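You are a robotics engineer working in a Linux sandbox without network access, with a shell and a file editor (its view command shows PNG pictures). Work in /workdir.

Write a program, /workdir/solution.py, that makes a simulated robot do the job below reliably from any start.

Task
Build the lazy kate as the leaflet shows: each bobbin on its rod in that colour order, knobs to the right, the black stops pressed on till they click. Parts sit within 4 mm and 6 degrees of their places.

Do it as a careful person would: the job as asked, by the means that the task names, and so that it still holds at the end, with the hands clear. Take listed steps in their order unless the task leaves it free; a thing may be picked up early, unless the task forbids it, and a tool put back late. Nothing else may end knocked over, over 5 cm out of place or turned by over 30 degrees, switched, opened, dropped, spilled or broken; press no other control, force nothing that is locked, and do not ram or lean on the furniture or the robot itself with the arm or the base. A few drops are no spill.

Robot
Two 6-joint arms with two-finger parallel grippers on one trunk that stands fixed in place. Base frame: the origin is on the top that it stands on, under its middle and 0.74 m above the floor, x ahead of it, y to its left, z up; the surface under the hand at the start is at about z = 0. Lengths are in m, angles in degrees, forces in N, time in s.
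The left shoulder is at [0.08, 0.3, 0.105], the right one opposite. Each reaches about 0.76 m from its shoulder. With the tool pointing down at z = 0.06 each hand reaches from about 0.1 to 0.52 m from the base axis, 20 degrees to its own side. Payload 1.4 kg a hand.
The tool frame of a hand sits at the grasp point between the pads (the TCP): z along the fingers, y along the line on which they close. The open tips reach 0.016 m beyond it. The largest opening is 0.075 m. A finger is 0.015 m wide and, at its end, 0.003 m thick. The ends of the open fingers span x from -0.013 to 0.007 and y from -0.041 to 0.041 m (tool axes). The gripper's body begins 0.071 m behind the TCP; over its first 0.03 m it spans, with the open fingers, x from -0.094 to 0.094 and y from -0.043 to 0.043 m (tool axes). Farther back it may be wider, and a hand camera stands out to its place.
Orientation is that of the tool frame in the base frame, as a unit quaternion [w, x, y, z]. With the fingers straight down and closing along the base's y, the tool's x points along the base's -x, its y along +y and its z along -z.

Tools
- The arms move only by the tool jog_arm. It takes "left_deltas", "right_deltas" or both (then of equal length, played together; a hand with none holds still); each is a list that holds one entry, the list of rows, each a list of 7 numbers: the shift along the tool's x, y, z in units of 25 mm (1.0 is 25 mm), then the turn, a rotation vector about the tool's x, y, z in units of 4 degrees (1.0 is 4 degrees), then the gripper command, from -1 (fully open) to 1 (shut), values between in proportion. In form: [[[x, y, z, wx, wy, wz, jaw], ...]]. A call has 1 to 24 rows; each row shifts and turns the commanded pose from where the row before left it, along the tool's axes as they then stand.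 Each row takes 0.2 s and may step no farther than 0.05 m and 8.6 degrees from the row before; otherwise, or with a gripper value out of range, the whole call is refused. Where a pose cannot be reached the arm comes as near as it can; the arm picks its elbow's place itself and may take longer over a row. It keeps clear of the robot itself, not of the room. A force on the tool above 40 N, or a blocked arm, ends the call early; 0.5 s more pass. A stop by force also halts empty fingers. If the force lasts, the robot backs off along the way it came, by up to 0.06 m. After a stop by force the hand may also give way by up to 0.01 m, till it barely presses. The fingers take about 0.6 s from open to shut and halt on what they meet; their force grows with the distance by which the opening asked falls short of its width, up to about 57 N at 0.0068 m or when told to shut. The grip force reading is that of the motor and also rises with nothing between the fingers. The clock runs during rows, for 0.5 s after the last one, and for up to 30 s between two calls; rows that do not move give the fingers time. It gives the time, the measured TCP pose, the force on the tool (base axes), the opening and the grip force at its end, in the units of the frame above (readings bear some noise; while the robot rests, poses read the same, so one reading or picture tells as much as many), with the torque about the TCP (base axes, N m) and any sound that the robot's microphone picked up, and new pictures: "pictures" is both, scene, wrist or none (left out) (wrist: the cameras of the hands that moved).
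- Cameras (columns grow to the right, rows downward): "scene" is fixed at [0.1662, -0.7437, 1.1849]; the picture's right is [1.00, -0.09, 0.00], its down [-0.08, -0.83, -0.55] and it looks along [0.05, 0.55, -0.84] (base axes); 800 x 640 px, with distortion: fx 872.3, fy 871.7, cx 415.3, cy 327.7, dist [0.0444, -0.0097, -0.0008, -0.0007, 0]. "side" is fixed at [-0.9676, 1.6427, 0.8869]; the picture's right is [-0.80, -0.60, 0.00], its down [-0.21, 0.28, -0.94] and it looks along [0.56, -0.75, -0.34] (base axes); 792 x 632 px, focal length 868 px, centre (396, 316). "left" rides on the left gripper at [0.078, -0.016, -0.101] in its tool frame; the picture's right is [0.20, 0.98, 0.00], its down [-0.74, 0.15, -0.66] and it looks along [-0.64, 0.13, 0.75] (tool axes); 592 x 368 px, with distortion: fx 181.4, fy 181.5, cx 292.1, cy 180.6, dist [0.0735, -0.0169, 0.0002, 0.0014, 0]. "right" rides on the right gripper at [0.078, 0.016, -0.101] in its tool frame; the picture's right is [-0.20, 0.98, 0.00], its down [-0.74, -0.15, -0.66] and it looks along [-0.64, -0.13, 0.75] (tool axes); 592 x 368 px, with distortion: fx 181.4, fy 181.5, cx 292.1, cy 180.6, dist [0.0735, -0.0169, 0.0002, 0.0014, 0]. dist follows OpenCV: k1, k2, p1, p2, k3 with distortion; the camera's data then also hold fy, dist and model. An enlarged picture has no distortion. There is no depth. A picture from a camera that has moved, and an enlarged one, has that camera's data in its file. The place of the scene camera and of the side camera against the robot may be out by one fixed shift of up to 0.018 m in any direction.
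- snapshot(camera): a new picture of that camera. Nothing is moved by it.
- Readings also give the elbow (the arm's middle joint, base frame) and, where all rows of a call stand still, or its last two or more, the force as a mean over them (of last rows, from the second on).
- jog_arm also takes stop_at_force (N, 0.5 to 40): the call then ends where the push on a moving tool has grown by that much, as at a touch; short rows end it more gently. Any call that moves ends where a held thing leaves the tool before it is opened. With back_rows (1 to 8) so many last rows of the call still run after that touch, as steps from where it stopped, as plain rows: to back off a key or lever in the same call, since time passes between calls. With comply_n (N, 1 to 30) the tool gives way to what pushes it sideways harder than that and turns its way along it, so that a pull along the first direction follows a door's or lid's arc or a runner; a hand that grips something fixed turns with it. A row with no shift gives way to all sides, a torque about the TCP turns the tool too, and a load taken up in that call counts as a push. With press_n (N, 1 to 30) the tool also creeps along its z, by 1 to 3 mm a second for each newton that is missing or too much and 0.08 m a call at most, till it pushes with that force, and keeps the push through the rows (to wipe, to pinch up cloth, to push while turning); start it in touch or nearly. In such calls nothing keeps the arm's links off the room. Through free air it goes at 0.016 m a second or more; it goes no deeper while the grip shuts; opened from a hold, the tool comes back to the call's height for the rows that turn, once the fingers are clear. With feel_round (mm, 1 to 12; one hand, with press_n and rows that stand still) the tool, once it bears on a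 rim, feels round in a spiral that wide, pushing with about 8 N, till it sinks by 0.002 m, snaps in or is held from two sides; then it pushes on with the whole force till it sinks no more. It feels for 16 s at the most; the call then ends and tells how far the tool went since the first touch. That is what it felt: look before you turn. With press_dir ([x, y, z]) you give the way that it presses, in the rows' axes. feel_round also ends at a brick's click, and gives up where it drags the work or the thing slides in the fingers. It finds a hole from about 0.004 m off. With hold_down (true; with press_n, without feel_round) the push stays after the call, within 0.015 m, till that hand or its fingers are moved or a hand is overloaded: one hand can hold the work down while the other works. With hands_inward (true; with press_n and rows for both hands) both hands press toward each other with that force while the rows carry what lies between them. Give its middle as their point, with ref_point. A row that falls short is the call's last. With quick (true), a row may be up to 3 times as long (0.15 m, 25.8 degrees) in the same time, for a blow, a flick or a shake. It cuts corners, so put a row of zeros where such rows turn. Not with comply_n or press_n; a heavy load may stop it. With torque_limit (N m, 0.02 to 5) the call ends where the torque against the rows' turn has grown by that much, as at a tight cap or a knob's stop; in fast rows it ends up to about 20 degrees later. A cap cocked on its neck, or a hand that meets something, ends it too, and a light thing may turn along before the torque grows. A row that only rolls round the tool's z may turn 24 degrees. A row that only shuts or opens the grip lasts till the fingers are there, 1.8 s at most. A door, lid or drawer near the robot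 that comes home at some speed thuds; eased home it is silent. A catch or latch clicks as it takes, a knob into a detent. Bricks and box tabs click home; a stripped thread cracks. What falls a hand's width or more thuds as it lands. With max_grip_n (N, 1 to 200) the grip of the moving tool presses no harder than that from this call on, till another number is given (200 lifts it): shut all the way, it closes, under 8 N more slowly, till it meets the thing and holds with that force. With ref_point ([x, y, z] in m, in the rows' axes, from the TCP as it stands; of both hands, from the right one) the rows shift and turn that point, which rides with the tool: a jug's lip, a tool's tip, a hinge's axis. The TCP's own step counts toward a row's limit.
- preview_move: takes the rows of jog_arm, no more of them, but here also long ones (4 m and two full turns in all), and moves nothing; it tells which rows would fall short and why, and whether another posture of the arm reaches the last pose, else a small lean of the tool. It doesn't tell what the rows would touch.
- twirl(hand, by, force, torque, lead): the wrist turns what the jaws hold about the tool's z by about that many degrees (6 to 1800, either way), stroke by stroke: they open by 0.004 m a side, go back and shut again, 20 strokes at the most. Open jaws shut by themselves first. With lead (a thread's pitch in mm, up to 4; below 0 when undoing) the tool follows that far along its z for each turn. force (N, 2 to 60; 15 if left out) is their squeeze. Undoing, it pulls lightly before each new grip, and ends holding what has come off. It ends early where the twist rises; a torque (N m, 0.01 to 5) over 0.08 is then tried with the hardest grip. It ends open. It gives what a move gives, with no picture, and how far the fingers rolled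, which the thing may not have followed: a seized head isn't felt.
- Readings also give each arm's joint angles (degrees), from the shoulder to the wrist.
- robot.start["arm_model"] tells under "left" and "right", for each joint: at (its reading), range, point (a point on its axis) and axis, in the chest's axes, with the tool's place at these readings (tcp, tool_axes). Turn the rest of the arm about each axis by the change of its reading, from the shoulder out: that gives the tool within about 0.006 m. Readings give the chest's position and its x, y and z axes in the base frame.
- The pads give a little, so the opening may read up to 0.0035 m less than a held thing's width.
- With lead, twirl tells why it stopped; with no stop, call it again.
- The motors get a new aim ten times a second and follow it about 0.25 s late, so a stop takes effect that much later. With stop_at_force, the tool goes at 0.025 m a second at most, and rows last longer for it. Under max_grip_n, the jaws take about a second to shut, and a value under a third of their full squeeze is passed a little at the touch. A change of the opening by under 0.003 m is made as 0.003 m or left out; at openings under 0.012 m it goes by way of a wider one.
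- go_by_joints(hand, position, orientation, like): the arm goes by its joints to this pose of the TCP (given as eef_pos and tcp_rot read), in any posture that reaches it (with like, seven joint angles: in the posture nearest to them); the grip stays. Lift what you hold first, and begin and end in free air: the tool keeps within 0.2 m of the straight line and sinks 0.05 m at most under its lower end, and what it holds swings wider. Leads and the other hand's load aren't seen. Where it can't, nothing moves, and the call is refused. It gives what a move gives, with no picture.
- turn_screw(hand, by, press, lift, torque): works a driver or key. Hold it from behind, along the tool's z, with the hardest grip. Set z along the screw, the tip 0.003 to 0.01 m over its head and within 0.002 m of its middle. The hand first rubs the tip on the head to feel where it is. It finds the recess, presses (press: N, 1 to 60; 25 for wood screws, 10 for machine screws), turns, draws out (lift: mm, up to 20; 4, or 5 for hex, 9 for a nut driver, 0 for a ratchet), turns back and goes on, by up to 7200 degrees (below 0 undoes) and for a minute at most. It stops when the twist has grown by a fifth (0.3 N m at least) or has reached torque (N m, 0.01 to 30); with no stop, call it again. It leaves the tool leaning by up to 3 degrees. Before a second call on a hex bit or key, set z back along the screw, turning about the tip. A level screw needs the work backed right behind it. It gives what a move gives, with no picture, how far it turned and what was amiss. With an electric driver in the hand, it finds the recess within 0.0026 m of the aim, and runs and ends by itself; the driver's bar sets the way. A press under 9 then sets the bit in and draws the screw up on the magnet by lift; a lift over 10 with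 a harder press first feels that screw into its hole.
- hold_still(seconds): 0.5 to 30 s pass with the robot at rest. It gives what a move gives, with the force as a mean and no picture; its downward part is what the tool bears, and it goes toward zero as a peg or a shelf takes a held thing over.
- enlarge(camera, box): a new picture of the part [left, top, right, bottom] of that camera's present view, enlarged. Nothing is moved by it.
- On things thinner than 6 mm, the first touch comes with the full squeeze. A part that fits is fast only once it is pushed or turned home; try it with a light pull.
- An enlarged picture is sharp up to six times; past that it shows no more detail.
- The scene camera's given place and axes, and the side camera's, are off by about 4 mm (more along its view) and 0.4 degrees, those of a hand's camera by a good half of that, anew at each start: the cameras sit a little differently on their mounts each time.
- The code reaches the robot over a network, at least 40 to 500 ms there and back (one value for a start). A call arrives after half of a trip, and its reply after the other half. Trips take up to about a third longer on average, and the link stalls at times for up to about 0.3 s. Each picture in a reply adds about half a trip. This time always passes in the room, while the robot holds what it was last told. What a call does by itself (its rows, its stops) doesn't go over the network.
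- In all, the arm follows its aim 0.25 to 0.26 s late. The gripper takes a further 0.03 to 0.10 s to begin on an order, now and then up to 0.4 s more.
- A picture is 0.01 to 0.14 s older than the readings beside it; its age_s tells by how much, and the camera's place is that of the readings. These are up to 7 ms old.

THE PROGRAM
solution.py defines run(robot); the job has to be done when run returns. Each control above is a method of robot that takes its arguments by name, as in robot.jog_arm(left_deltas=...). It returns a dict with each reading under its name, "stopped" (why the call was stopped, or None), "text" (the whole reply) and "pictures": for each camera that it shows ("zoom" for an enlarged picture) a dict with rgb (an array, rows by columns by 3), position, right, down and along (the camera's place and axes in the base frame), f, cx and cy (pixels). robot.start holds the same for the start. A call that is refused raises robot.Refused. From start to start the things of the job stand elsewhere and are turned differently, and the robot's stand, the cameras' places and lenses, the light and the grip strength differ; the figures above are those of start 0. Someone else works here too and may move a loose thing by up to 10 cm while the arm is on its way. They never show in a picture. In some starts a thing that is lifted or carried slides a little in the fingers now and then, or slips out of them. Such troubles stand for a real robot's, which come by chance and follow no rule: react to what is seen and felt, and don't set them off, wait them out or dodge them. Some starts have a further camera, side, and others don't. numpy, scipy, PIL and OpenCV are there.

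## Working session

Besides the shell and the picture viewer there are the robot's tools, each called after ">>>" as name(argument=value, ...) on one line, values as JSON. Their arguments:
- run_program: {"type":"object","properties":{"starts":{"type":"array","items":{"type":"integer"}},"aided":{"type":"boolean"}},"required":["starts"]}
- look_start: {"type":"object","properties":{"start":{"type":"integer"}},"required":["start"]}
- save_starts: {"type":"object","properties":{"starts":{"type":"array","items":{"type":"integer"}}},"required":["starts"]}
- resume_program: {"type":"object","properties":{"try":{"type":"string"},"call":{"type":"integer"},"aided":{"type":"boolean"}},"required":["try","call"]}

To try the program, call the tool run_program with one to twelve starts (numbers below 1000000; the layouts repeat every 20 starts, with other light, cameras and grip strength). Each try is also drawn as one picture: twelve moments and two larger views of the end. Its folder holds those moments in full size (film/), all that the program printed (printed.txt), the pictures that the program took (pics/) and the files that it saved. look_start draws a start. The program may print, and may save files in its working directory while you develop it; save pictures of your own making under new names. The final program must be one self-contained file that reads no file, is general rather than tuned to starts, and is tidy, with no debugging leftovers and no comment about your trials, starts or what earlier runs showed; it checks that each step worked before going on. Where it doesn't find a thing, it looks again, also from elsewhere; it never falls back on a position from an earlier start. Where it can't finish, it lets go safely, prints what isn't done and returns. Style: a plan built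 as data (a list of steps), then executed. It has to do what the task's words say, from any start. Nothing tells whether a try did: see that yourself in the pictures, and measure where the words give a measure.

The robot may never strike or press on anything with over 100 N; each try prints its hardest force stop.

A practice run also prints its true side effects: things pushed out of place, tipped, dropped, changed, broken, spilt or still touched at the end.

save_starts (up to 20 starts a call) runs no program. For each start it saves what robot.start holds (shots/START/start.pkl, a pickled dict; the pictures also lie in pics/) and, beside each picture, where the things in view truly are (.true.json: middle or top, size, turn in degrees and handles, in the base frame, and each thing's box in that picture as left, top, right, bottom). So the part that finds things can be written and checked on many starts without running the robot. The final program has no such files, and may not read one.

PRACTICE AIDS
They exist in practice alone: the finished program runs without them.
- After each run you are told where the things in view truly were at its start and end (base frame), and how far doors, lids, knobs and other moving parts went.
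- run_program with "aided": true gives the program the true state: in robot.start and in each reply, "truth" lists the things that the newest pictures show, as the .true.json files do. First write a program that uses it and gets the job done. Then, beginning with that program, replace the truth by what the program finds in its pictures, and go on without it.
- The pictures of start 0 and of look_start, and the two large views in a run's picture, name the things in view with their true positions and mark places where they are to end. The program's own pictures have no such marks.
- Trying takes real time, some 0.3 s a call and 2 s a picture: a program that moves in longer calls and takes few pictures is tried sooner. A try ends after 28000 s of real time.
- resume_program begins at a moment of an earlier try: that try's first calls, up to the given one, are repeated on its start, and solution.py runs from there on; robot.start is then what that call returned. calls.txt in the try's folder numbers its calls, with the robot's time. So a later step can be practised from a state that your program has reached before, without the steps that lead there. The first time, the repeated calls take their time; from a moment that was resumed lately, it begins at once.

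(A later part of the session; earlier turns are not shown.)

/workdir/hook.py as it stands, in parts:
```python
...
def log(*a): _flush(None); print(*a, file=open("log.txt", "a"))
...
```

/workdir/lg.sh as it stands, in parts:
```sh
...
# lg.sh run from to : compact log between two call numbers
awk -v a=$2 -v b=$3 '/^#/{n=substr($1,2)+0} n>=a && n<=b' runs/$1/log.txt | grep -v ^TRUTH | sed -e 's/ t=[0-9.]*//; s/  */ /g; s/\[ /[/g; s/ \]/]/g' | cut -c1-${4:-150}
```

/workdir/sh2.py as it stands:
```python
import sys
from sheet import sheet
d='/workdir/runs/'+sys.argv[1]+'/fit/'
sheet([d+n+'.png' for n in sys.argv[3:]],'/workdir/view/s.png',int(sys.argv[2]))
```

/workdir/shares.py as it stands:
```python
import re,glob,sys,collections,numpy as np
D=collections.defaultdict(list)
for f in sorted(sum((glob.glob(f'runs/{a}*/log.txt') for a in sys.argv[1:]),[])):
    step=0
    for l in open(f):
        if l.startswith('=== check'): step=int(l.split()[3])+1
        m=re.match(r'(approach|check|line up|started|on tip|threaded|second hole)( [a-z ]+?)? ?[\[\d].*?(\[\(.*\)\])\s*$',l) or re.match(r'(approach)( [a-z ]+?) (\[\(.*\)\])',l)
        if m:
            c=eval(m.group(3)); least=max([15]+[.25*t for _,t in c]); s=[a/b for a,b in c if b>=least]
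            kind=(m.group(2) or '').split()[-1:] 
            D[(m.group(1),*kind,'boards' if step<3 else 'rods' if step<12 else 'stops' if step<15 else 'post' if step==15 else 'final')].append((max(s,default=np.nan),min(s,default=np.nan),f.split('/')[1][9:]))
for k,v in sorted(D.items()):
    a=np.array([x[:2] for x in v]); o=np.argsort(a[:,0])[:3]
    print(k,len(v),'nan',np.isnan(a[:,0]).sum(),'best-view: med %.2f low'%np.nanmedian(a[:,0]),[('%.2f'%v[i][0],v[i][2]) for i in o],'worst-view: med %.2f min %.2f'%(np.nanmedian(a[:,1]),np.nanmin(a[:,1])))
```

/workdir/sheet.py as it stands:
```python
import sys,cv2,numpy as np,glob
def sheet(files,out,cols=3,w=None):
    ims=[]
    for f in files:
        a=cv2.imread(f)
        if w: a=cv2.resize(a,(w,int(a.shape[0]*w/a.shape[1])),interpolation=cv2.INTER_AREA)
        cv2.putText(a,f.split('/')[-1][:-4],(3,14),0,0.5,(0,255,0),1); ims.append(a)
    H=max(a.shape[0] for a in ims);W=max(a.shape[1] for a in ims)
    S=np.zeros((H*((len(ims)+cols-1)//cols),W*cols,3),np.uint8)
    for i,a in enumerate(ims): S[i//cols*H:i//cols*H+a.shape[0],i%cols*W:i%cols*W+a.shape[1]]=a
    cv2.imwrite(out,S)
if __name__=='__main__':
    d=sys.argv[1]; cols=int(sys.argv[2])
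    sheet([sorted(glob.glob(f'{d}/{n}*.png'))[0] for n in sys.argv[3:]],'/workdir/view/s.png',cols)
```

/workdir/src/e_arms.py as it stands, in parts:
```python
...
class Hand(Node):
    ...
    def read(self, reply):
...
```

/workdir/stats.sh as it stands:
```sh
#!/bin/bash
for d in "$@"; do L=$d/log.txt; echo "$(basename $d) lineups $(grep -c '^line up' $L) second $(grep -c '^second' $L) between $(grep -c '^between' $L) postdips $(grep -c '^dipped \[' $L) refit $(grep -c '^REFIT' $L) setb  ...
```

```bash
cd /workdir && sed -n 570,720p runs/017_start3/log.txt | grep -v ^TRUTH | sed -e 's/ t=[0-9.]*//; s/  */ /g; s/\[ /[/g; s/ \]/]/g' | cut -c1-190
```

```text
#420 | l1 at [159. -36.8 80.9] off [1.7 1.5 0.7 0. -0.3 -0.4] F [2.4 -3.8 1.1] w 10.8
line up post [4.5 1.] [0.5 0.3] [(43, 77), (48, 83)]
#422 fit 0.4s surprise 4.6 tra:60/89,210/267 bas:95/100,191/219 rigboa:41/48,88/111 lefboa:84/111,23/47 yelbob:40/71,13/15 redbob:101/121,93/117 nearod:77/83 neasto:26/26 pos:37/80,35/85
#422 fit 0.2s surprise 0.7 pos:39/86,38/84
#422 fit 0.2s surprise 5.2 pos:31/79,33/79
#422 fit 0.2s surprise 3.5 pos:34/77,30/79
#422 fit 0.2s surprise 1.7 pos:42/82,32/83
#422 fit 0.2s surprise 1.5 pos:38/80,30/86
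#422 fit 0.2s surprise 2.4 pos:44/76,30/91
#422 fit 0.2s surprise 2.9 pos:39/78,24/93
#422 fit 0.2s surprise 1.9 pos:33/72,23/84
#422 fit 0.2s surprise 1.1 pos:29/72,24/75
#423 | l1 at [159.8 -36.5 80.2] off [2.3 1.9 0.1 0.1 -0.2 -0.7] F [1. -1. 0.1] w 10.8
#424 | l1 at [158.9 -37.4 81.6] off [1.9 1.1 0.9 0. -0.2 -0.5] F [-0.3 -0.4 -1.] w 10.8
#425 | l1 at [158.1 -37. 81.3] off [1.2 1. 0.9 -0. -0. -0.5] F [1.1 -3.1 0.] w 10.8
#426 | l1 at [158.6 -36.9 81.4] off [1.4 0.9 1.1 -0.1 0.1 -0.4] F [1. -1. -0.2] w 10.8
line up post [1.6 0.3] [0.6 0.3] [(37, 80), (35, 85)]
#427 | l7 at [158.9 -36.4 73.6] off [1.5 1.2 2.9 -0.1 0.3 -0.3] F [0.7 0.8 2.] w 10.8
dipped [0. 0.3 10.5 -0. 0.2 0.1]
#428 | l5 at [159.5 -36.4 65.2] off [0.7 0.3 2.9 -0.3 0.1 0.2] F [0. 0.4 0.7] w 10.8
#429 | l6 at [159.9 -35.9 62.2] off [3.8 -9.8 6. -2.8 -0.3 0.2] F [-1.3 0.9 0.8] w 10.8
#430 | l3 at [160.7 -36.6 63.3] off [0.8 -0.7 1.1 -0. 0.4 0.2] F [-0.9 -1.8 0.3] w 10.8
#432 fit 1.4s surprise 3.3 bas:90/95,191/212 rigboa:26/35,85/113 lefboa:85/113,15/27 yelbob:29/51,11/14 redbob:74/86,97/116 nearod:77/83 neasto:21/21 pos:28/84,13/65
#432 fit 0.2s surprise 1.2 pos:28/84,13/70
#432 fit 0.2s surprise 3.9 pos:17/75,15/62
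#432 fit 0.2s surprise 2.5 pos:34/85,17/68
#432 fit 0.2s surprise 0.9 pos:32/87,17/67
#432 fit 0.2s surprise 1.1 pos:38/75,9/66
#432 fit 0.2s surprise 2.3 pos:42/75,9/71
#432 fit 0.2s surprise 3.0 pos:34/64,12/65
#432 fit 0.2s surprise 1.7 pos:24/65,9/59
#432 fit 0.2s surprise 3.5 pos:29/73,13/52
SETBACK plant the guide post the post isn't seen where the fingers should have it
#433 | l4 at [161.9 -37. 98.6] off [2.4 0.5 0.8 -0.2 0.1 0.1] F [0.5 2.7 -0.8] w 10.8
#435 fit 0.5s surprise 4.0 bas:155/177,63/69 rigboa:28/39,19/30 lefboa:103/110,15/21 teabob:52/59,0/4 yelbob:38/71,10/14 redbob:49/63,19/28 nearod:0/1,17/20 midsto:41/49 neasto:37/48 pos:26/
#435 fit 0.1s surprise 1.1 pos:23/37,17/24
#436 | l3 at [161.3 -36. 85.3] off [2.4 1.7 1.9 0.1 0. 0.1] F [0. 1.2 1.7] w 10.8
#438 fit 1.2s surprise 4.0 bas:97/104,187/221 rigboa:39/48,89/112 lefboa:85/107,13/49 yelbob:37/75,13/14 redbob:104/130,93/117 nearod:79/83 neasto:23/23 pos:43/80,42/83
#438 fit 0.2s surprise 0.3 pos:41/79,38/79
#438 fit 0.2s surprise 3.2 pos:33/98,22/73
#438 fit 0.2s surprise 3.3 pos:39/84,41/82
#438 fit 0.2s surprise 1.6 pos:45/84,42/79
#438 fit 0.2s surprise 1.8 pos:45/84,40/80
#438 fit 0.3s surprise 3.5 pos:43/84,39/82
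#438 fit 0.2s surprise 3.2 pos:42/77,22/90
#438 fit 0.3s surprise 1.0 pos:32/88,30/77
#438 fit 0.2s surprise 2.1 pos:33/74,29/86
#439 | l2 at [159.6 -39.1 81.7] off [3.3 0.7 1.2 -0. -0.1 -0.1] F [-1.5 3.6 -2.1] w 10.8
#440 | l1 at [158.9 -39.1 82.] off [3.2 0.3 1.6 -0.3 -0.1 -0.4] F [0.1 2.7 0.] w 10.8
#441 | l1 at [158.2 -38.6 82.3] off [2.7 0.4 2.1 -0.1 -0.3 -0.5] F [-0.4 0.4 -0.1] w 10.8
#442 | l1 at [158.2 -38.1 81.8] off [2.5 0.7 2. 0. -0.4 -0.6] F [0.4 -0.3 1.] w 10.8
line up post [4.9 1.2] [0.5 0.3] [(43, 80), (42, 83)]
#444 fit 0.6s surprise 2.5 bas:95/101,189/218 rigboa:38/49,85/112 lefboa:77/105,23/52 yelbob:48/77,12/15 redbob:108/137,95/116 nearod:77/83 neasto:23/23 pos:41/89,35/81
#444 fit 0.2s surprise 2.0 pos:52/85,30/84
#444 fit 0.2s surprise 4.9 pos:31/88,27/74
#444 fit 0.2s surprise 4.3 pos:40/86,34/85
#444 fit 0.3s surprise 3.5 pos:50/83,29/81
#444 fit 0.2s surprise 1.4 pos:52/79,35/92
#444 fit 0.2s surprise 2.4 pos:46/81,30/85
#444 fit 0.2s surprise 3.4 pos:47/83,29/81
#444 fit 0.2s surprise 1.8 pos:39/80,24/74
#444 fit 0.2s surprise 2.5 pos:36/79,26/79
line up post [0.4 0.4] [0.4 0.4] [(41, 89), (35, 81)]
#445 | l7 at [157.6 -36.1 77.3] off [1.9 3.2 7. 0.1 -0.4 -0.4] F [1.1 0.6 16.1] w 10.8
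dipped [-0.9 2.7 13.9 0.1 0. 0.1]
#446 | l3 at [161.3 -37.2 82.6] off [2.7 1.4 -0.4 0.1 0.1 0.5] F [-0.5 1.1 -1.8] w 10.8
#448 fit 1.4s surprise 4.4 bas:92/101,188/222 rigboa:36/47,85/112 lefboa:81/102,23/46 yelbob:44/74,13/14 redbob:93/121,96/115 nearod:75/83 neasto:20/21 pos:40/89,39/92
#448 fit 0.2s surprise 0.6 pos:39/89,41/94
#448 fit 0.2s surprise 2.7 pos:29/112,24/78
#448 fit 0.2s surprise 3.6 pos:39/92,40/94
#448 fit 0.2s surprise 1.7 pos:38/88,44/90
#448 fit 0.2s surprise 1.7 pos:42/88,37/90
#448 fit 0.2s surprise 2.4 pos:45/88,29/93
#448 fit 0.3s surprise 2.8 pos:37/85,22/82
#448 fit 0.2s surprise 0.9 pos:40/87,35/82
#448 fit 0.2s surprise 1.9 pos:39/78,35/77
#449 | l1 at [159.3 -38.5 83.1] off [2.7 1.2 0.6 0.3 -0.2 0.3] F [0.2 -1.1 1.1] w 10.8
#450 | l1 at [159.1 -37.9 82.] off [2.6 1.8 0.4 0.4 -0.2 0.1] F [0.1 -1.6 1.1] w 10.8
#451 | l1 at [159.1 -37.5 81.7] off [2.7 2.6 0.4 0.6 -0.2 0.] F [0.5 1.2 -1.] w 10.8
#452 | l1 at [159. -37.9 80.7] off [2.6 2.8 -0.4 0.5 -0.3 -0.] F [0.3 -1.9 1.4] w 10.8
line up post [2.2 0.8] [0.9 0.2] [(40, 89), (39, 92)]
#453 | l6 at [157.8 -39.4 73.9] off [1.3 2. 1.5 0.3 -0.4 -0.3] F [-0.8 0.2 0.9] w 10.8
dipped [-1.2 -1.1 10.6 -0.2 -0.1 -0.3]
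#454 | l6 at [159.6 -38.5 65.] off [0.6 0.1 2.5 -0.2 0.4 -0.] F [-1.1 -0.7 1.3] w 10.8
#455 | l5 at [159.1 -38. 62.4] off [2.4 -8.5 5.3 -2.3 -0.1 0.] F [-0.9 0.9 3.9] w 10.8
#456 | l2 at [160.2 -38.5 64.] off [1. -0.5 1.6 -0.1 0.3 0.] F [-1.6 -0.5 -0.8] w 10.8
#458 fit 1.2s surprise 1.7 bas:89/93,183/210 rigboa:31/36,86/112 lefboa:78/110,13/25 yelbob:36/56,11/14 redbob:69/92,97/116 nearod:77/83 neasto:23/23 pos:29/81,21/68
#458 fit 0.2s surprise 0.2 pos:34/81,18/68
#458 fit 0.2s surprise 1.7 pos:13/78,11/60
#458 fit 0.2s surprise 3.0 pos:37/79,20/71
#458 fit 0.2s surprise 1.5 pos:38/81,25/73
#458 fit 0.2s surprise 1.7 pos:34/80,18/69
#458 fit 0.2s surprise 3.0 pos:48/79,21/72
#458 fit 0.2s surprise 3.3 pos:34/78,9/69
#458 fit 0.2s surprise 0.9 pos:27/71,14/64
#458 fit 0.2s surprise 2.3 pos:32/66,13/63
SETBACK plant the guide post the post isn't seen where the fingers should have it
#459 | l4 at [161.1 -38.5 98.2] off [1.5 0.1 0.9 -0. 0. 0.1] F [0.1 -0.2 -1.4] w 10.8
#461 fit 0.5s surprise 3.5 bas:160/183,63/68 rigboa:34/42,21/30 lefboa:100/113,16/25 teabob:54/60,0/4 yelbob:45/75,9/14 redbob:48/62,19/28 nearod:18/20 midsto:42/48 neasto:40/48 pos:30/40,17
#461 fit 0.1s surprise 0.5 pos:29/38,17/25
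#462 | l3 at [161.3 -37. 85.1] off [2. 1.6 2.2 0.3 -0. 0.3] F [1.2 -1.1 0.7] w 10.8
#464 fit 1.2s surprise 3.1 bas:97/104,186/224 rigboa:38/49,83/112 lefboa:82/104,16/48 yelbob:48/77,12/15 redbob:97/124,95/116 nearod:74/82 neasto:22/22 pos:39/85,43/89
#464 fit 0.2s surprise 1.3 pos:36/83,40/90
#464 fit 0.2s surprise 3.3 pos:30/110,17/59
#464 fit 0.2s surprise 3.5 pos:39/84,45/90
#464 fit 0.2s surprise 1.8 pos:40/82,41/88
#464 fit 0.2s surprise 1.8 pos:36/85,38/87
#464 fit 0.2s surprise 2.8 pos:42/81,35/87
#464 fit 0.2s surprise 3.1 pos:43/76,30/98
#464 fit 0.2s surprise 1.4 pos:37/81,30/77
#464 fit 0.2s surprise 2.2 pos:36/81,32/80
#465 | l1 at [159.3 -38.6 82.3] off [2.1 1.8 1.8 0.3 0.2 -0.1] F [0. 0.2 1.5] w 10.8
#466 | l1 at [159.3 -38.4 81.3] off [2.5 2. 1.3 0.5 -0.1 -0.] F [1.6 -0.6 0.6] w 10.8
#467 | l1 at [157.7 -38.1 80.8] off [1.3 2.5 0.6 0.6 -0.2 -0.3] F [0.7 -3.4 0.3] w 10.8
#468 | l1 at [158.9 -38.6 80.9] off [2. 2.2 0.4 0.6 -0.3 -0.3] F [0.9 -3.4 1.3] w 10.8
line up post [4.7 0.4] [0.7 0.2] [(39, 85), (43, 89)]
#470 fit 0.4s surprise 4.2 bas:97/100,184/218 rigboa:37/49,86/112 lefboa:79/103,23/51 yelbob:47/74,14/15 redbob:99/132,95/116 nearod:77/83 neasto:21/22 pos:43/92,39/81
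#470 fit 0.2s surprise 1.9 pos:48/83,33/81
#470 fit 0.2s surprise 5.2 pos:30/79,31/81
#470 fit 0.2s surprise 3.8 pos:39/86,42/87
#470 fit 0.2s surprise 1.8 pos:42/91,42/86
#470 fit 0.2s surprise 1.5 pos:46/91,38/86
#470 fit 0.2s surprise 2.7 pos:44/91,30/80
#470 fit 0.2s surprise 3.4 pos:40/75,20/75
#470 fit 0.2s surprise 2.0 pos:39/76,20/76
#470 fit 0.2s surprise 2.7 pos:42/79,30/73
#471 | l1 at [158. -38.6 80.3] off [1.7 2.6 -0.3 0.6 -0.4 -0.3] F [1.4 -2. 0.] w 10.8
#472 | l1 at [159.1 -39.4 80.9] off [2.4 1.9 -0.2 0.5 -0.4 -0.4] F [-1.7 0. -1.9] w 10.8
#473 | l1 at [158.8 -39.4 81.] off [2.4 1.7 -0.2 0.3 -0.4 -0.1] F [-0.5 -0.6 -0.6] w 10.8
line up post [1.3 0.2] [0.7 0.2] [(43, 92), (39, 81)]
#474 | l7 at [158.4 -38.6 75.5] off [2.1 2.1 3.5 0.2 -0.4 0.] F [-1. 0.3 0.8] w 10.8
dipped [-0.2 0.3 12.3 -0.1 -0. 0.2]
#475 | l3 at [160.1 -38.4 82.9] off [1.3 0.4 0. 0.1 0. -0.1] F [-0.9 1.1 -2.4] w 10.8
#477 fit 1.1s surprise 2.4 bas:92/100,188/220 rigboa:37/48,87/112 lefboa:81/105,23/50 yelbob:46/77,12/16 redbob:110/137,93/116 nearod:78/83 neasto:20/22 pos:43/91,41/83
#477 fit 0.2s surprise 1.7 pos:37/87,32/80
#477 fit 0.3s surprise 4.5 pos:34/96,36/86
#477 fit 0.2s surprise 3.5 pos:43/87,45/89
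#477 fit 0.2s surprise 1.7 pos:43/91,44/85
#477 fit 0.2s surprise 1.4 pos:48/87,32/89
#477 fit 0.2s surprise 2.6 pos:56/91,28/93
#477 fit 0.2s surprise 3.7 pos:41/83,22/96
#477 fit 0.2s surprise 1.3 pos:37/85,31/78
#477 fit 0.2s surprise 1.8 pos:33/75,26/75
#478 | l1 at [158.5 -38.8 82.7] off [1.2 0.5 0.6 0.1 -0.1 -0.1] F [0.9 -2.7 1.3] w 10.8
#479 | l1 at [159.2 -38.7 82.7] off [1.8 0.8 1.4 0.2 -0.1 -0.1] F [0.5 -1.4 0.8] w 10.8
#480 | l1 at [158.4 -38.1 81.7] off [1.3 1.6 1.3 0.3 0. -0.1] F [-0.1 -0.2 1.2] w 10.8
#481 | l1 at [158.4 -38. 81.7] off [1.1 2.2 1.5 0.4 0.1 -0.1] F [0.4 -0.9 0.9] w 10.8
line up post [1.6 0.1] [1.4 0.2] [(43, 91), (41, 83)]
#483 fit 0.6s surprise 4.6 bas:96/101,190/219 rigboa:38/49,90/112 lefboa:79/106,25/51 yelbob:50/77,11/14 redbob:103/132,95/116 nearod:77/83 neasto:23/24 pos:42/91,43/85
#483 fit 0.2s surprise 1.1 pos:35/89,33/86
#483 fit 0.4s surprise 4.8 pos:33/87,35/73
```

```bash
cd /workdir && ls runs/017_start3/fit | grep -E '^(422|432|458)' ; python3 sh2.py 017_start3 2 422_0left 422_1right 432_0left 432_1right; cat src/c_parts.py
```

```text
422_0left.png
422_0left_r.png
422_1right.png
422_1right_r.png
432_0left.png
432_0left_r.png
432_1right.png
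432_1right_r.png
458_0left.png
458_0left_r.png
458_1right.png
458_1right_r.png


# ---------------------------------------------------------------- the parts and the gripper

MAT_TOP, BASE_TOP = 8, 10
SLOT_X, SLOT_Y, SLOT_FLOOR = 12, 51, -2
POST_X, POST_FLOOR = -107, -5.5
HOLE_PITCH, HOLE_Z = 68, 12
ROD_TIP = 141


def base_shape():
    shape = Shape().box((0, 0, -0.1), (248, 144, 19.8), "base").ring((POST_X, 0, 9.8), Z, 6.3, True)
    for y in (-SLOT_Y, SLOT_Y):
        for s in (-1, 1):
            shape.line((SLOT_X - 100.3, y + s * 6.3, 9.8), (SLOT_X + 100.3, y + s * 6.3, 9.8), -s * Y)
            shape.line((SLOT_X + s * 100.3, y - 6.3, 9.8), (SLOT_X + s * 100.3, y + 6.3, 9.8), -s * X)
    return shape


def board_shape():
    shape = Shape().box((0, 0, -0.1), (199.8, 12, 61.8), "board")
    for x in (-HOLE_PITCH, 0, HOLE_PITCH):
        for y in (-6, 6):
            shape.ring((x, y, HOLE_Z), Y, 3.4, True)
    return shape


def bobbin_shape(colour):
    shape = Shape().lathe(Y, [(-37.4, 20), (-22.5, 22), (22.5, 22), (37.4, 20)], colour, (0, 3))
    for s in (-1, 1):
        shape.lathe(Y, [(s * 37.4, 27), (s * 41.6, 27), (s * 42.6, 26)], "flange", (0, 2))
        shape.ring((0, s * 42.6, 0), Y, 4.1, True)
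    return shape


def rod_shape():
    """Its origin is the middle of the knob."""
    shape = Shape().lathe(Y, [(-12, 8), (-9, 11), (9, 11), (12, 9)], "knob")
    return shape.lathe(Y, [(12, 3), (ROD_TIP - 4.8, 3), (ROD_TIP, 0.4)], "steel", (0, 2))


def stop_shape():
    return Shape().lathe(Y, [(-9.6, 11), (5.6, 11), (9.6, 8)], "stop").ring((0, -9.6, 0), Y, 2.8, True)


def post_shape():
    """Its origin is the middle of the foot."""
    shape = Shape().lathe(Z, [(0, 4.9), (1, 5.9), (67.5, 5.9), (68.5, 4.9)], "post", (1, 2))
    return shape.hoop((0, 0, 77.5), X, 8.8, 1.3, "brass")


def tray_shape():
    """The mat with the cradles that the parts come in; its origin is on the table."""
    shape = Shape().box((2, 0, 5), (282, 851, 6), "mat", False).box((2, 0, 3.5), (290, 860, 7), "rail", False)

    def cradle(x, y, size):
        shape.box((x, y, MAT_TOP + size[2] / 2), size, "rail")

    for s in (-1, 1):
        shape.line((2 + s * 141, -420, MAT_TOP), (2 + s * 141, 420, MAT_TOP))
        shape.line((-135, s * 425.5, MAT_TOP), (139, s * 425.5, MAT_TOP))
        for x in (-87.8, 2.2, 92.2):
            cradle(x + s * 21, 165, (5.8, 92, 4.2))
        for x in (-97.8, -42.8, 12.2):
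            cradle(x + s * 10.5, 265, (3.8, 20, 2.2))
        for y in (335, 395):
            cradle(2, y + s * 10.4, (120, 7, 11.1))
    cradle(92, 265, (31.7, 31.7, 17.3))
    cradle(2, -261.7, (194, 8, 19.3))
    cradle(2, -377.8, (194, 8, 11.3))
    return shape


# Cross sections of a finger: height, front, back, inner face, outer face.
FINGER = [(16, 7, -5.2, 0, 3), (-10.5, 7.35, -29, 1, 7.5), (-40, 7.75, -55, 2, 19.2),
          (-48, 8, -72, 2.3, 23), (-55, 8, -96, 2.5, 23), (-65, 8, -96, 3, 23)]


@lru_cache(maxsize=64)
def gripper_shape(opening):
    shape = Shape()
    for s in (-1, 1):
        sections = [[(x, s * (opening / 2 + y), z) for x in (front, back) for y in (inner, outer)]
                    for z, front, back, inner, outer in FINGER]
        for lower, upper in zip(sections, sections[1:]):
            shape.solid(lower + upper, "finger")
        tip, bend, root = sections[:3]
        for a, b in ((tip[1], bend[1]), (bend[1], root[1]), (tip[0], tip[1]), (tip[0], tip[2]), (tip[2], bend[2])):
            shape.line(a, b)
    shape.box((-43, 0, -72), (110, max(92, opening + 46), 28), SCREEN, False)
    shape.box((-44, 0, -140), (62, 62, 110), SCREEN, False)
    return shape.box((30, 0, -122), (90, 46, 16), SCREEN, False).box((86, 0, -110), (30, 64, 30), SCREEN, False)


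def link_shape(joints):
    """The upper arm, the forearm and the wrist: the room to leave them, and the core that hides things."""
    shape, ball = Shape(), np.vstack([np.eye(3), -np.eye(3), SIGNS / np.sqrt(3)])
    for radii, material in (((55, 100, 60, 50, 35), AIR), ((45, 55, 35, 30, 30), SCREEN)):
        balls = [joint / MM + radius * ball for joint, radius in zip(joints[1:], radii)]
        for a, b in zip(balls, balls[1:]):
            shape.solid(np.vstack([a, b]), material)
    return shape


def surroundings_shape():
    """Room that is left to the things round the tray."""
    shape = Shape().solid([(x, y, z) for x, z in ((150, 0), (275, 270), (400, 0)) for y in (-350, 350)], AIR)
    return shape.box((0, 565, 55), (400, 200, 110), AIR, False).box((0, -565, 33), (400, 200, 66), AIR, False)
```

View /workdir/view/s.png

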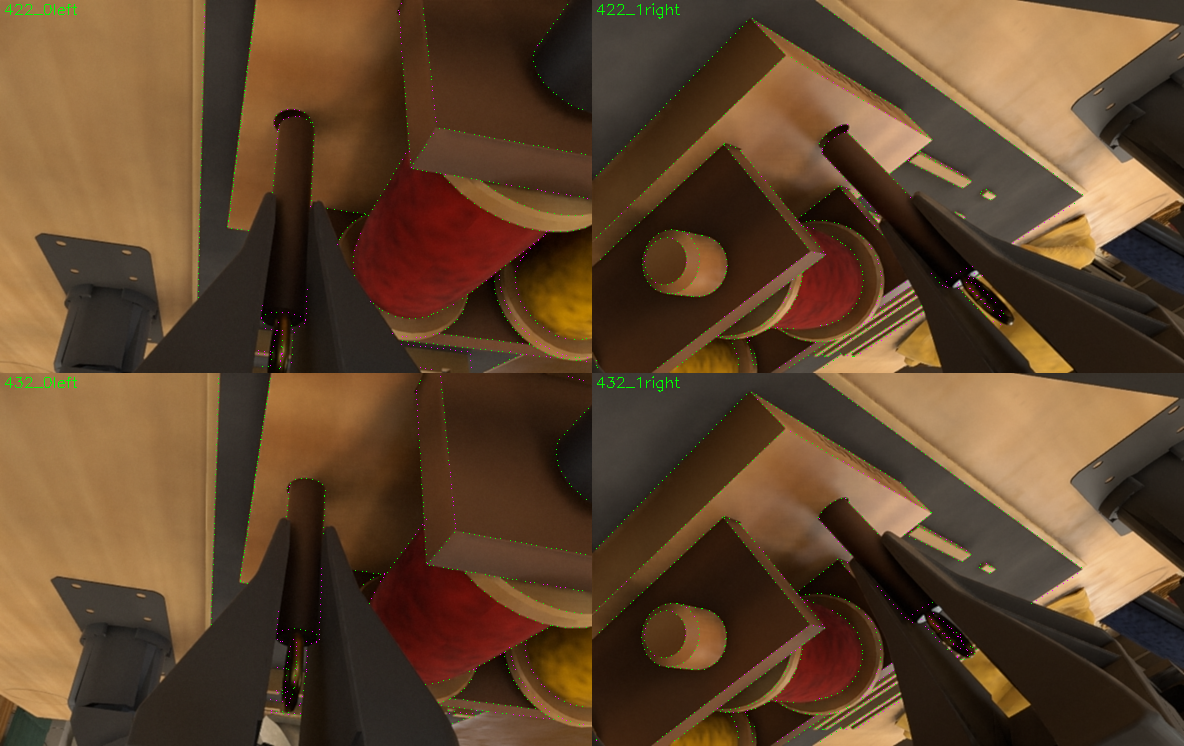

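```bash
cd /workdir && python3 shares.py 015 016 017 | cut -c1-230; grep -n "isn't seen where" runs/01[5-7]*/log.txt; sed -n 1,60p src/b_shapes.py
```

```text
('approach', 'board', 'boards') 55 nan 0 best-view: med 0.85 low [('0.64', '13'), ('0.66', '13'), ('0.75', '13')] worst-view: med 0.83 min 0.63
('approach', 'bobbin', 'rods') 80 nan 0 best-view: med 0.87 low [('0.03', '9'), ('0.21', '1'), ('0.75', '109')] worst-view: med 0.84 min 0.03
('approach', 'post', 'post') 21 nan 0 best-view: med 0.87 low [('0.73', '10'), ('0.75', '107'), ('0.77', '109')] worst-view: med 0.80 min 0.67
('approach', 'rod', 'rods') 83 nan 1 best-view: med 0.92 low [('0.05', '9'), ('0.07', '9'), ('0.18', '0')] worst-view: med 0.85 min 0.02
('approach', 'rod', 'stops') 66 nan 0 best-view: med 0.89 low [('0.79', '103'), ('0.79', '6'), ('0.80', '103')] worst-view: med 0.84 min 0.68
('approach', 'stop', 'stops') 69 nan 0 best-view: med 0.83 low [('0.08', '9'), ('0.14', '0'), ('0.66', '0')] worst-view: med 0.81 min 0.01
('check', 'base', 'final') 25 nan 0 best-view: med 0.94 low [('0.91', '105'), ('0.92', '34'), ('0.92', '74')] worst-view: med 0.87 min 0.73
('check', 'board', 'boards') 102 nan 0 best-view: med 0.88 low [('0.68', '10'), ('0.69', '108'), ('0.72', '2')] worst-view: med 0.49 min 0.39
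('check', 'board', 'final') 50 nan 0 best-view: med 0.92 low [('0.80', '103'), ('0.82', '5'), ('0.82', '14')] worst-view: med 0.77 min 0.37
('check', 'bobbin', 'final') 75 nan 0 best-view: med 0.83 low [('0.68', '108'), ('0.74', '3'), ('0.74', '1')] worst-view: med 0.74 min 0.00
('check', 'bobbin', 'rods') 145 nan 0 best-view: med 0.88 low [('0.53', '6'), ('0.58', '7'), ('0.59', '106')] worst-view: med 0.72 min 0.10
('check', 'post', 'final') 25 nan 4 best-view: med 0.86 low [('0.02', '34'), ('0.03', '34'), ('0.03', '34')] worst-view: med 0.57 min 0.02
('check', 'post', 'post') 42 nan 0 best-view: med 0.70 low [('0.39', '102'), ('0.40', '6'), ('0.41', '34')] worst-view: med 0.52 min 0.14
('check', 'rod', 'final') 75 nan 0 best-view: med 0.88 low [('0.75', '8'), ('0.76', '104'), ('0.77', '102')] worst-view: med 0.85 min 0.52
('check', 'rod', 'rods') 75 nan 0 best-view: med 0.79 low [('0.50', '34'), ('0.50', '9'), ('0.52', '34')] worst-view: med 0.79 min 0.50
('check', 'rod', 'stops') 64 nan 0 best-view: med 0.88 low [('0.76', '106'), ('0.79', '2'), ('0.79', '10')] worst-view: med 0.88 min 0.76
('check', 'stop', 'final') 75 nan 0 best-view: med 0.88 low [('0.69', '107'), ('0.74', '34'), ('0.74', '14')] worst-view: med 0.83 min 0.53
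('check', 'stop', 'stops') 64 nan 0 best-view: med 0.82 low [('0.70', '106'), ('0.72', '74'), ('0.74', '102')] worst-view: med 0.82 min 0.70
('line up', 'board', 'boards') 94 nan 0 best-view: med 0.88 low [('0.51', '13'), ('0.52', '13'), ('0.55', '13')] worst-view: med 0.57 min 0.17
('line up', 'bobbin', 'rods') 190 nan 0 best-view: med 0.81 low [('0.51', '106'), ('0.51', '5'), ('0.56', '6')] worst-view: med 0.67 min 0.00
('line up', 'post', 'post') 59 nan 0 best-view: med 0.62 low [('0.45', '3'), ('0.45', '102'), ('0.46', '3')] worst-view: med 0.44 min 0.27
('line up', 'rod', 'rods') 191 nan 0 best-view: med 0.85 low [('0.13', '9'), ('0.21', '9'), ('0.67', '109')] worst-view: med 0.81 min 0.13
('line up', 'stop', 'stops') 88 nan 0 best-view: med 0.82 low [('0.11', '0'), ('0.14', '0'), ('0.15', '0')] worst-view: med 0.82 min 0.11
('on tip', 'stops') 70 nan 0 best-view: med 0.70 low [('0.13', '0'), ('0.15', '0'), ('0.15', '0')] worst-view: med 0.70 min 0.13
('second hole', 'rods') 71 nan 0 best-view: med 0.79 low [('0.25', '9'), ('0.69', '0'), ('0.70', '61')] worst-view: med 0.79 min 0.25
('started', 'rods') 81 nan 0 best-view: med 0.84 low [('0.18', '9'), ('0.69', '109'), ('0.70', '0')] worst-view: med 0.79 min 0.16
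('threaded', 'rods') 70 nan 0 best-view: med 0.83 low [('0.20', '9'), ('0.74', '109'), ('0.74', '0')] worst-view: med 0.79 min 0.16
runs/017_start13/log.txt:241:SETBACK stand the left board in its slot the left board isn't seen where the fingers should have it
runs/017_start13/log.txt:363:SETBACK stand the left board in its slot the left board isn't seen where the fingers should have it
runs/017_start13/log.txt:540:SETBACK stand the left board in its slot the left board isn't seen where the fingers should have it
runs/017_start3/log.txt:602:SETBACK plant the guide post the post isn't seen where the fingers should have it
runs/017_start3/log.txt:666:SETBACK plant the guide post the post isn't seen where the fingers should have it


# ---------------------------------------------------------------- shapes (sizes in millimetres)

COLOURS = {
    "mat": (75, 72, 75), "rail": (185, 140, 82), "base": (215, 148, 82), "board": (125, 74, 48),
    "flange": (205, 152, 92), "knob": (205, 135, 75), "steel": (175, 165, 150), "stop": (50, 47, 49),
    "post": (110, 62, 38), "brass": (200, 145, 55), "finger": (70, 67, 65),
    "red": (195, 28, 22), "teal": (70, 145, 112), "yellow": (235, 168, 25),
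}
SCREEN, AIR = "screen", "air"


def tone(rgb):
    """Log brightness and two log colour ratios: their steps don't depend on gain or colour cast."""
    log = np.log(np.asarray(rgb, np.float32) + 12)
    r, g, b = log[..., 0], log[..., 1], log[..., 2]
    return np.stack([(r + g + b) / 3, r - g, g - b], -1)


def circle(centre, axis, radius, count):
    a = np.roll(axis, 1)
    angle = np.linspace(0, 2 * np.pi, count, endpoint=False)[:, None]
    radial = np.cos(angle) * a + np.sin(angle) * np.cross(axis, a)
    return centre + radius * radial, radial


class Shape:
    """Convex solids, which hide things and give colours, and the edges that show in a picture."""

    def __init__(self):
        self.solids, self.edges, self.tubes, self.hoops, self.triangles = [], [], [], [], []

    def solid(self, corners, material):
        corners = np.asarray(corners, float) * MM
        hull = ConvexHull(corners)
        self.triangles += list(corners[hull.simplices])
        planes = np.unique(hull.equations.round(6), axis=0)
        centre = (corners.min(0) + corners.max(0)) / 2
        self.solids.append((planes, centre, np.linalg.norm(corners - centre, axis=1).max(), material))
        return self

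    def line(self, a, b, hollow=(0, 0, 0)):
        """A straight edge; `hollow` points to the side on which a recess lies."""
        a, b = np.asarray(a, float), np.asarray(b, float)
        length = np.linalg.norm(b - a)
        count = max(int(round(length)), 2)
        points = a + (np.arange(count)[:, None] + 0.5) / count * (b - a)
        self.edges.append(np.c_[points * MM, np.tile(np.r_[(b - a) / count, hollow] * MM, (count, 1))])
        return self

    def ring(self, centre, axis, radius, hollow=False):
        points, radial = circle(np.asarray(centre, float), axis, radius, 96)
        steps = np.cross(axis, radial) * radius * 2 * np.pi / 96
        self.edges.append(np.c_[points, steps, -radial * hollow] * MM)
        return self

    def box(self, centre, size, material, edges=True):
        corners = np.asarray(centre) + SIGNS * np.asarray(size) / 2
        for i in range(8):
```

```bash
cd /workdir && sed -n 305,351p src/d_vision.py; sed -n 455,500p runs/017_start10/log.txt | grep -v ^TRUTH | sed -e 's/ t=[0-9.]*//; s/  */ /g; s/\[ /[/g; s/ \]/]/g' | cut -c1-220
```

```text
                peaks = np.flatnonzero(grid == cv2.dilate(grid, np.ones((5, 5))))
                found += [(score[i], pose(offsets[i]) @ turned) for i in peaks[np.argsort(-score[peaks])[:count]]]
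        first.local = kept
        return sorted(found, key=lambda pair: -pair[0])[:count]

    def _gather(self, sights, state, covariance, reach):
        """Random search, narrowing step by step, for the state with the best edge odds."""
        images = [cv2.GaussianBlur(m.view.smooth, (0, 0), reach / 2.5) for m, _, _ in sights]
        flat = np.vstack([J.reshape(-1, len(state)) for _, _, J in sights])
        root = np.linalg.cholesky(covariance)
        _, gains, directions = np.linalg.svd(flat @ root, full_matrices=False)
        axes = root @ directions[gains > 0.5 * np.sqrt(len(flat) / 2)].T if gains[0] > 0.5 * np.sqrt(len(flat) / 2) else root @ directions[:1].T
        trials = self.random.normal(size=(900, axes.shape[1])) * 1.2
        trials[0] = 0
        for _ in range(7):
            score = -0.5 * np.sum((state + trials @ axes.T) ** 2, 1) * 4
            for (marks, uv, J), image in zip(sights, images):
                moved = uv[:, None] + np.einsum("nij,tj->nti", J @ axes, trials, optimize=True)
                score += np.maximum(marks.odds(moved, reach, image), -0.5).sum(0)
            elite = trials[np.argsort(-score)[:24]]
            parents = elite[self.random.integers(0, 24, (3, 300))]
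            parents[0] = elite[(24 * self.random.random(300) ** 2).astype(int)]
            trials = np.vstack([elite, parents[0] + 0.4 * (parents[1] - parents[2])
                                + 0.02 * self.random.normal(size=parents[0].shape)])
        narrow = flat.T @ flat / (len(flat) * (reach / 4) ** 2)
        return state + axes @ elite[0], np.linalg.inv(np.eye(len(state)) + narrow)

    @staticmethod
    def _settle(sights, state, widths):
        """Least squares on the nearest fitting edges, with a narrowing tolerance; also tells which marks fit."""
        found = [m.candidates(uv, np.ceil(3 * widths[0])) for m, uv, _ in sights]
        offsets, odds = (np.vstack(a) for a in zip(*found))
        J = np.c_[np.vstack([np.einsum("ni,nij->nj", m.normal, jacobian) for m, _, jacobian in sights]),
                  block_diag(*(m.vague[:, None] for m, _, _ in sights))]
        count = len(state)
        origin = state = np.pad(state, (0, len(sights)))
        for width in widths:
            misses = offsets - (J @ (state - origin))[:, None]
            belief = np.exp(np.minimum(odds, 2.5) - 0.5 * (misses / width) ** 2)
            belief /= belief.sum(1, keepdims=True) + 1
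            weight = belief.sum(1)
            goal = (belief * offsets).sum(1) / (weight + 1e-9) + J @ origin
            trust = weight / (EDGE_NOISE * width / widths[-1]) ** 2
            covariance = np.linalg.inv(np.eye(len(state)) + J.T @ (J * trust[:, None]))
            state = covariance @ (J.T @ (trust * goal))
        fitting = np.split(weight > 0.4, np.cumsum([len(m) for m, _, _ in sights])[:-1])
        return state[:count], covariance[:count, :count], fitting
#320 | l5 at [337.9 230.3 29.7] off [1.6 2.5 0.3 -0. -0.2 -0.1] F [0.9 0.1 1.3] w 35.7
#321 | l1 at [337.3 228.3 28.3] off [2.2 2.4 -0.3 -0.1 -0.3 -0.3] F [0.3 0.5 0.8] w 35.7
#322 | l1 at [336.7 227.7 27.7] off [2.2 2.3 -1.1 -0.1 -0.3 -0.5] F [2.5 0.8 0.3] w 35.7
#323 | l2 at [335.8 227.4 27.9] off [1.3 2. -0.9 -0.2 -0.1 -0.2] F [2.5 1.9 0.5] w 20.4
#324 | l4 at [337.8 229.2 51.2] off [1.9 1.6 -2.5 -0. 0.1 0.2] F [-1.5 -0.9 -1.6] w 20.4
#325 fit 0.5s surprise 4.1 bas:115/127 farsto:88/95
#326 | l11 at [403.8 71.9 68.] off [1.3 1.5 1.8 -0.3 0.1 -0.2] F [1.4 -0.9 0.5] w 20.4
#328 fit 0.9s surprise 2.2 bas:135/154,184/193 rigboa:21/23,40/46 lefboa:67/84,77/105 teabob:11/13,30/47 yelbob:15/23,57/69 redbob:29/32,13/15 farsto:23/29,79/95
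#329 | l4 at [402.8 55.2 66.5] off [0.7 2.6 -0.4 -0.1 0. -0.4] F [-4.2 1. -1.] w 20.4
#330 fit 0.5s surprise 3.4 bas:207/209 rigboa:40/45 lefboa:80/109 teabob:30/49 yelbob:68/76 farsto:73/94
#331 | l1 at [401.5 53.5 66.4] off [-0.4 3. -1. 0.1 0.1 -0.7] F [-3.3 1. -0.8] w 20.4
#332 | l1 at [402.4 52.3 65.8] off [0.3 2.3 -2. -0.1 0.1 -0.6] F [-1.7 1.6 -1.3] w 20.4
#333 | l1 at [402.8 51.9 66.5] off [0.9 1.9 -1.9 -0.2 0. -0.5] F [-0.9 1.6 -0.1] w 20.4
#334 | l1 at [402.7 51.9 66.7] off [1.2 1.6 -2. -0.3 0. -0.4] F [-0.5 0.1 -1.4] w 20.4
line up far stop [4.2 0.4] [1. 0.2] [(73, 94)]
#335 fit 0.2s surprise 2.7 bas:209/214 rigboa:38/42 lefboa:87/111 teabob:34/47 yelbob:71/80 farsto:74/95
#336 | l1 at [402.5 52.3 66.4] off [1.2 1.3 -2.5 -0.1 -0.1 -0.3] F [1.6 -0.1 -1.4] w 20.4
line up far stop [1.5 0.1] [0.9 0.2] [(74, 95)]
#337 | l8 at [403.5 44. 68.8] off [2.3 8.9 -0.6 1.3 -0.2 0.2] F [-2.5 4.7 -0.8] w 20.4
#338 fit 0.5s surprise 2.4 bas:203/212 rigboa:39/43 lefboa:92/118 teabob:36/52 yelbob:71/88 farsto:68/95
#338 fit 0.1s surprise 0.2 farsto:66/93
on tip [2. 10.4 1.7 1.5 0. 0.6] [-0.6 -3.8 -0.4 0.1 -0. -0.] [(68, 95)]
#339 | l8 at [403.9 66. 65.5] off [2.2 2.2 -1.4 0.4 0.2 0.3] F [1.6 -1.9 -0.5] w 20.4
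SETBACK press the far stop on the far stop didn't click
#340 | l3 at [403.1 71.8 66.2] off [1.4 2.8 -0.8 0.1 -0. 0.3] F [-0.9 -0.1 1.2] w 20.4
#342 fit 0.9s surprise 5.4 bas:131/158,193/195 rigboa:17/20,39/47 lefboa:70/86,81/107 teabob:14/16,35/47 yelbob:18/22,57/64 redbob:29/33,10/14 farsto:25/29,81/95
#343 | l3 at [403.3 55.3 66.8] off [1.2 2.7 -0.2 -0.1 0.1 -0.3] F [-3.8 1.7 -0.4] w 20.4
#344 fit 0.3s surprise 4.9 bas:204/211 rigboa:42/45 lefboa:78/107 teabob:38/44 yelbob:68/76 farsto:75/95
#345 | l2 at [402.2 52.5 67.] off [1.2 2.3 -0.3 -0.3 0.3 -0.4] F [-3.3 2.3 0.9] w 20.4
line up far stop [5.3 0.2] [0.2 0.4] [(75, 95)]
#346 fit 0.3s surprise 1.7 bas:211/213 rigboa:42/45 lefboa:87/109 teabob:44/50 yelbob:69/77 farsto:75/95
line up far stop [0.5 0.4] [0.5 0.4] [(75, 95)]
#347 | l9 at [401.9 37.2 66.7] off [0.6 3.2 -0.7 0.3 0.1 -0.3] F [3.3 -0.4 1.5] w 20.4
#348 fit 0.5s surprise 1.5 bas:199/208 rigboa:34/38 lefboa:87/118 teabob:38/53 yelbob:77/80 farsto:60/94
#348 fit 0.2s surprise 0.1 farsto:62/94
on tip [0.1 3.4 -0.8 0.6 0. 0.2] [-0.9 -4. -0.2 0.2 0. 0.] [(60, 94)]
#349 | l6 at [403.6 35.8 68.] off [-4.6 24.5 -8.1 6.1 1.8 2.] F [-2.3 6.4 -0.3] w 20.4 | r6 at [404.7 -115.1 70.8] off [-6.5 -19.7 -5.9 -5.4 1.5 -1.3] F [-5. -10.8 -2.1] w 20.1
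#350 | l4 at [403.6 34.8 67.9] off [-6.9 35.5 -13.5 8.7 2.7 2.9] F [3.1 8.5 0.9] w 20.4 | r4 at [404.3 -114. 71.3] off [-8.8 -30.2 -9.2 -8.9 2. -1.9] F [-0.4 -13. -0.6] w 20.1
#351 | l4 at [403.5 33.5 68.4] off [-9. 46.1 -19.1 11.7 3.3 4.] F [-4.7 15.7 -3.8] w 20.4 | r4 at [404.1 -113.4 71.6] off [-10.7 -40.8 -13.3 -11.9 2.7 -2.7] F [3.1 -13.1 2.3] w 20.1
#352 | l4 at [403.3 31.8 68.6] off [-10.8 55.8 -25.3 14.5 3.9 5.1] F [-3. 18.2 -1.8] w 20.4 | r4 at [403.7 -112. 72.1] off [-12.4 -50.3 -17.5 -14.8 3.2 -3.5] F [3.1 -17.8 1.2] w 20.1 <heard: snap>
#353 | l7 at [403.9 36.7 67.5] off [1.5 2.3 0.4 0.1 0.2 -0.2] F [2.4 -0.7 -0.3] w 20.4 | r7 at [406.1 -117.8 70.8] off [-0.5 1.2 0.1 -0. 0.5 -0.2] F [-3.5 -1.4 -2.1] w 20.1
#354 | l2 at [404.9 36.9 67.4] off [2.5 2.4 0.3 -0.1 0.1 -0.1] F [0.9 -0.2 1.1] w 34.3
#355 | l4 at [406.4 37.7 95.5] off [2.5 1. -1.9 -0.2 -0.1 0.3] F [0.6 -1.4 -0.9] w 34.3
#356 | r2 at [406. -118.1 70.8] off [-0.6 0.9 0. -0.1 0.4 -0.3] F [2.7 1. 0.4] w 34.0
#357 | r4 at [407.4 -117.9 99.4] off [1.1 0. -1.6 -0.1 -0.2 -0.1] F [-0.8 0.6 -1.8] w 34.0
#359 fit 1.3s surprise 5.1 bas:204/211,192/222 rigboa:56/63,100/124 lefboa:130/154,45/59 teabob:74/87,45/69 yelbob:95/120,66/92 redbob:20/22,36/44 farrod:70/82 midrod:1/12,64/97 farsto:96/105 neasto:11/17
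```

```bash
cd /workdir && ./stats.sh runs/017_* runs/015_* | cut -c1-140; python3 - <<'E'
import cv2,numpy as np,glob,re
ims=[]
for run in ['017_start3','017_start5','017_start7','017_start10']:
    L=open(f'runs/{run}/log.txt').read().split('\n')
    i=[k for k,l in enumerate(L) if l.startswith('line up post')][0]
    n=[re.match(r'#(\d+) fit',l).group(1) for l in L[:i] if re.match(r'#(\d+) fit',l)][-1]
    a=cv2.imread(f'runs/{run}/fit/{n}_0left.png'); b=cv2.imread(f'runs/{run}/fit/{n}_1right.png')
    g=lambda im:(255*(im/255.)**0.6).astype(np.uint8)
    ims.append(np.hstack([cv2.resize(g(a[68:368,200:400]),None,fx=1.5,fy=1.5),cv2.resize(g(b[68:368,180:480]),None,fx=1.5,fy=1.5)]))
cv2.imwrite('view/s.png',np.vstack([np.hstack(ims[:2]),np.hstack(ims[2:])]))
E
```

```text
017_start0 lineups 26 second 3 between 3 postdips 2 refit 1 setb 0 short 0 heard  3 heard: snap  Fmax 21
017_start1 lineups 21 second 3 between 3 postdips 2 refit 6 setb 1 short 0 heard  3 heard: snap 1 heard: thud  Fmax 25
017_start10 lineups 31 second 3 between 3 postdips 2 refit 1 setb 1 short 0 heard  3 heard: snap  Fmax 19
017_start13 lineups 18 second 0 between 0 postdips 0 refit 0 setb 5 short 0 heard  Fmax 11
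017_start14 lineups 27 second 3 between 3 postdips 1 refit 5 setb 0 short 0 heard  3 heard: snap  Fmax 20
017_start2 lineups 25 second 3 between 3 postdips 1 refit 2 setb 0 short 0 heard  3 heard: snap  Fmax 21
017_start3 lineups 37 second 3 between 3 postdips 7 refit 4 setb 2 short 0 heard  3 heard: snap  Fmax 19
017_start5 lineups 25 second 3 between 3 postdips 1 refit 2 setb 0 short 0 heard  3 heard: snap  Fmax 20
017_start6 lineups 24 second 3 between 3 postdips 1 refit 5 setb 0 short 0 heard  3 heard: snap  Fmax 20
017_start7 lineups 22 second 3 between 3 postdips 2 refit 0 setb 0 short 0 heard  3 heard: snap  Fmax 19
017_start8 lineups 26 second 3 between 3 postdips 2 refit 3 setb 0 short 0 heard  3 heard: snap  Fmax 20
017_start9 lineups 18 second 3 between 3 postdips 0 refit 3 setb 7 short 8 heard  1 heard: snap  Fmax 18
015_start101 lineups 8 second 1 between 1 postdips 0 refit 1 setb 5 short 0 heard  Fmax 14
015_start102 lineups 28 second 3 between 3 postdips 1 refit 2 setb 0 short 0 heard  3 heard: snap  Fmax 21
015_start103 lineups 27 second 3 between 3 postdips 2 refit 5 setb 0 short 0 heard  3 heard: snap  Fmax 21
015_start104 lineups 27 second 3 between 3 postdips 3 refit 0 setb 2 short 0 heard  3 heard: snap  Fmax 19
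015_start105 lineups 20 second 3 between 3 postdips 1 refit 1 setb 0 short 0 heard  3 heard: snap  Fmax 19
015_start106 lineups 24 second 3 between 3 postdips 1 refit 3 setb 0 short 0 heard  3 heard: snap  Fmax 19
015_start107 lineups 22 second 3 between 3 postdips 1 refit 3 setb 3 short 0 heard  3 heard: snap  Fmax 21
015_start108 lineups 21 second 3 between 3 postdips 1 refit 1 setb 0 short 0 heard  3 heard: snap  Fmax 19
015_start109 lineups 32 second 3 between 5 postdips 1 refit 7 setb 4 short 0 heard  3 heard: snap  Fmax 18
015_start34 lineups 28 second 3 between 3 postdips 1 refit 4 setb 5 short 0 heard  3 heard: snap  Fmax 22
015_start61 lineups 24 second 3 between 3 postdips 2 refit 2 setb 0 short 0 heard  3 heard: snap  Fmax 19
015_start74 lineups 29 second 3 between 3 postdips 1 refit 3 setb 1 short 0 heard  3 heard: snap  Fmax 21
```

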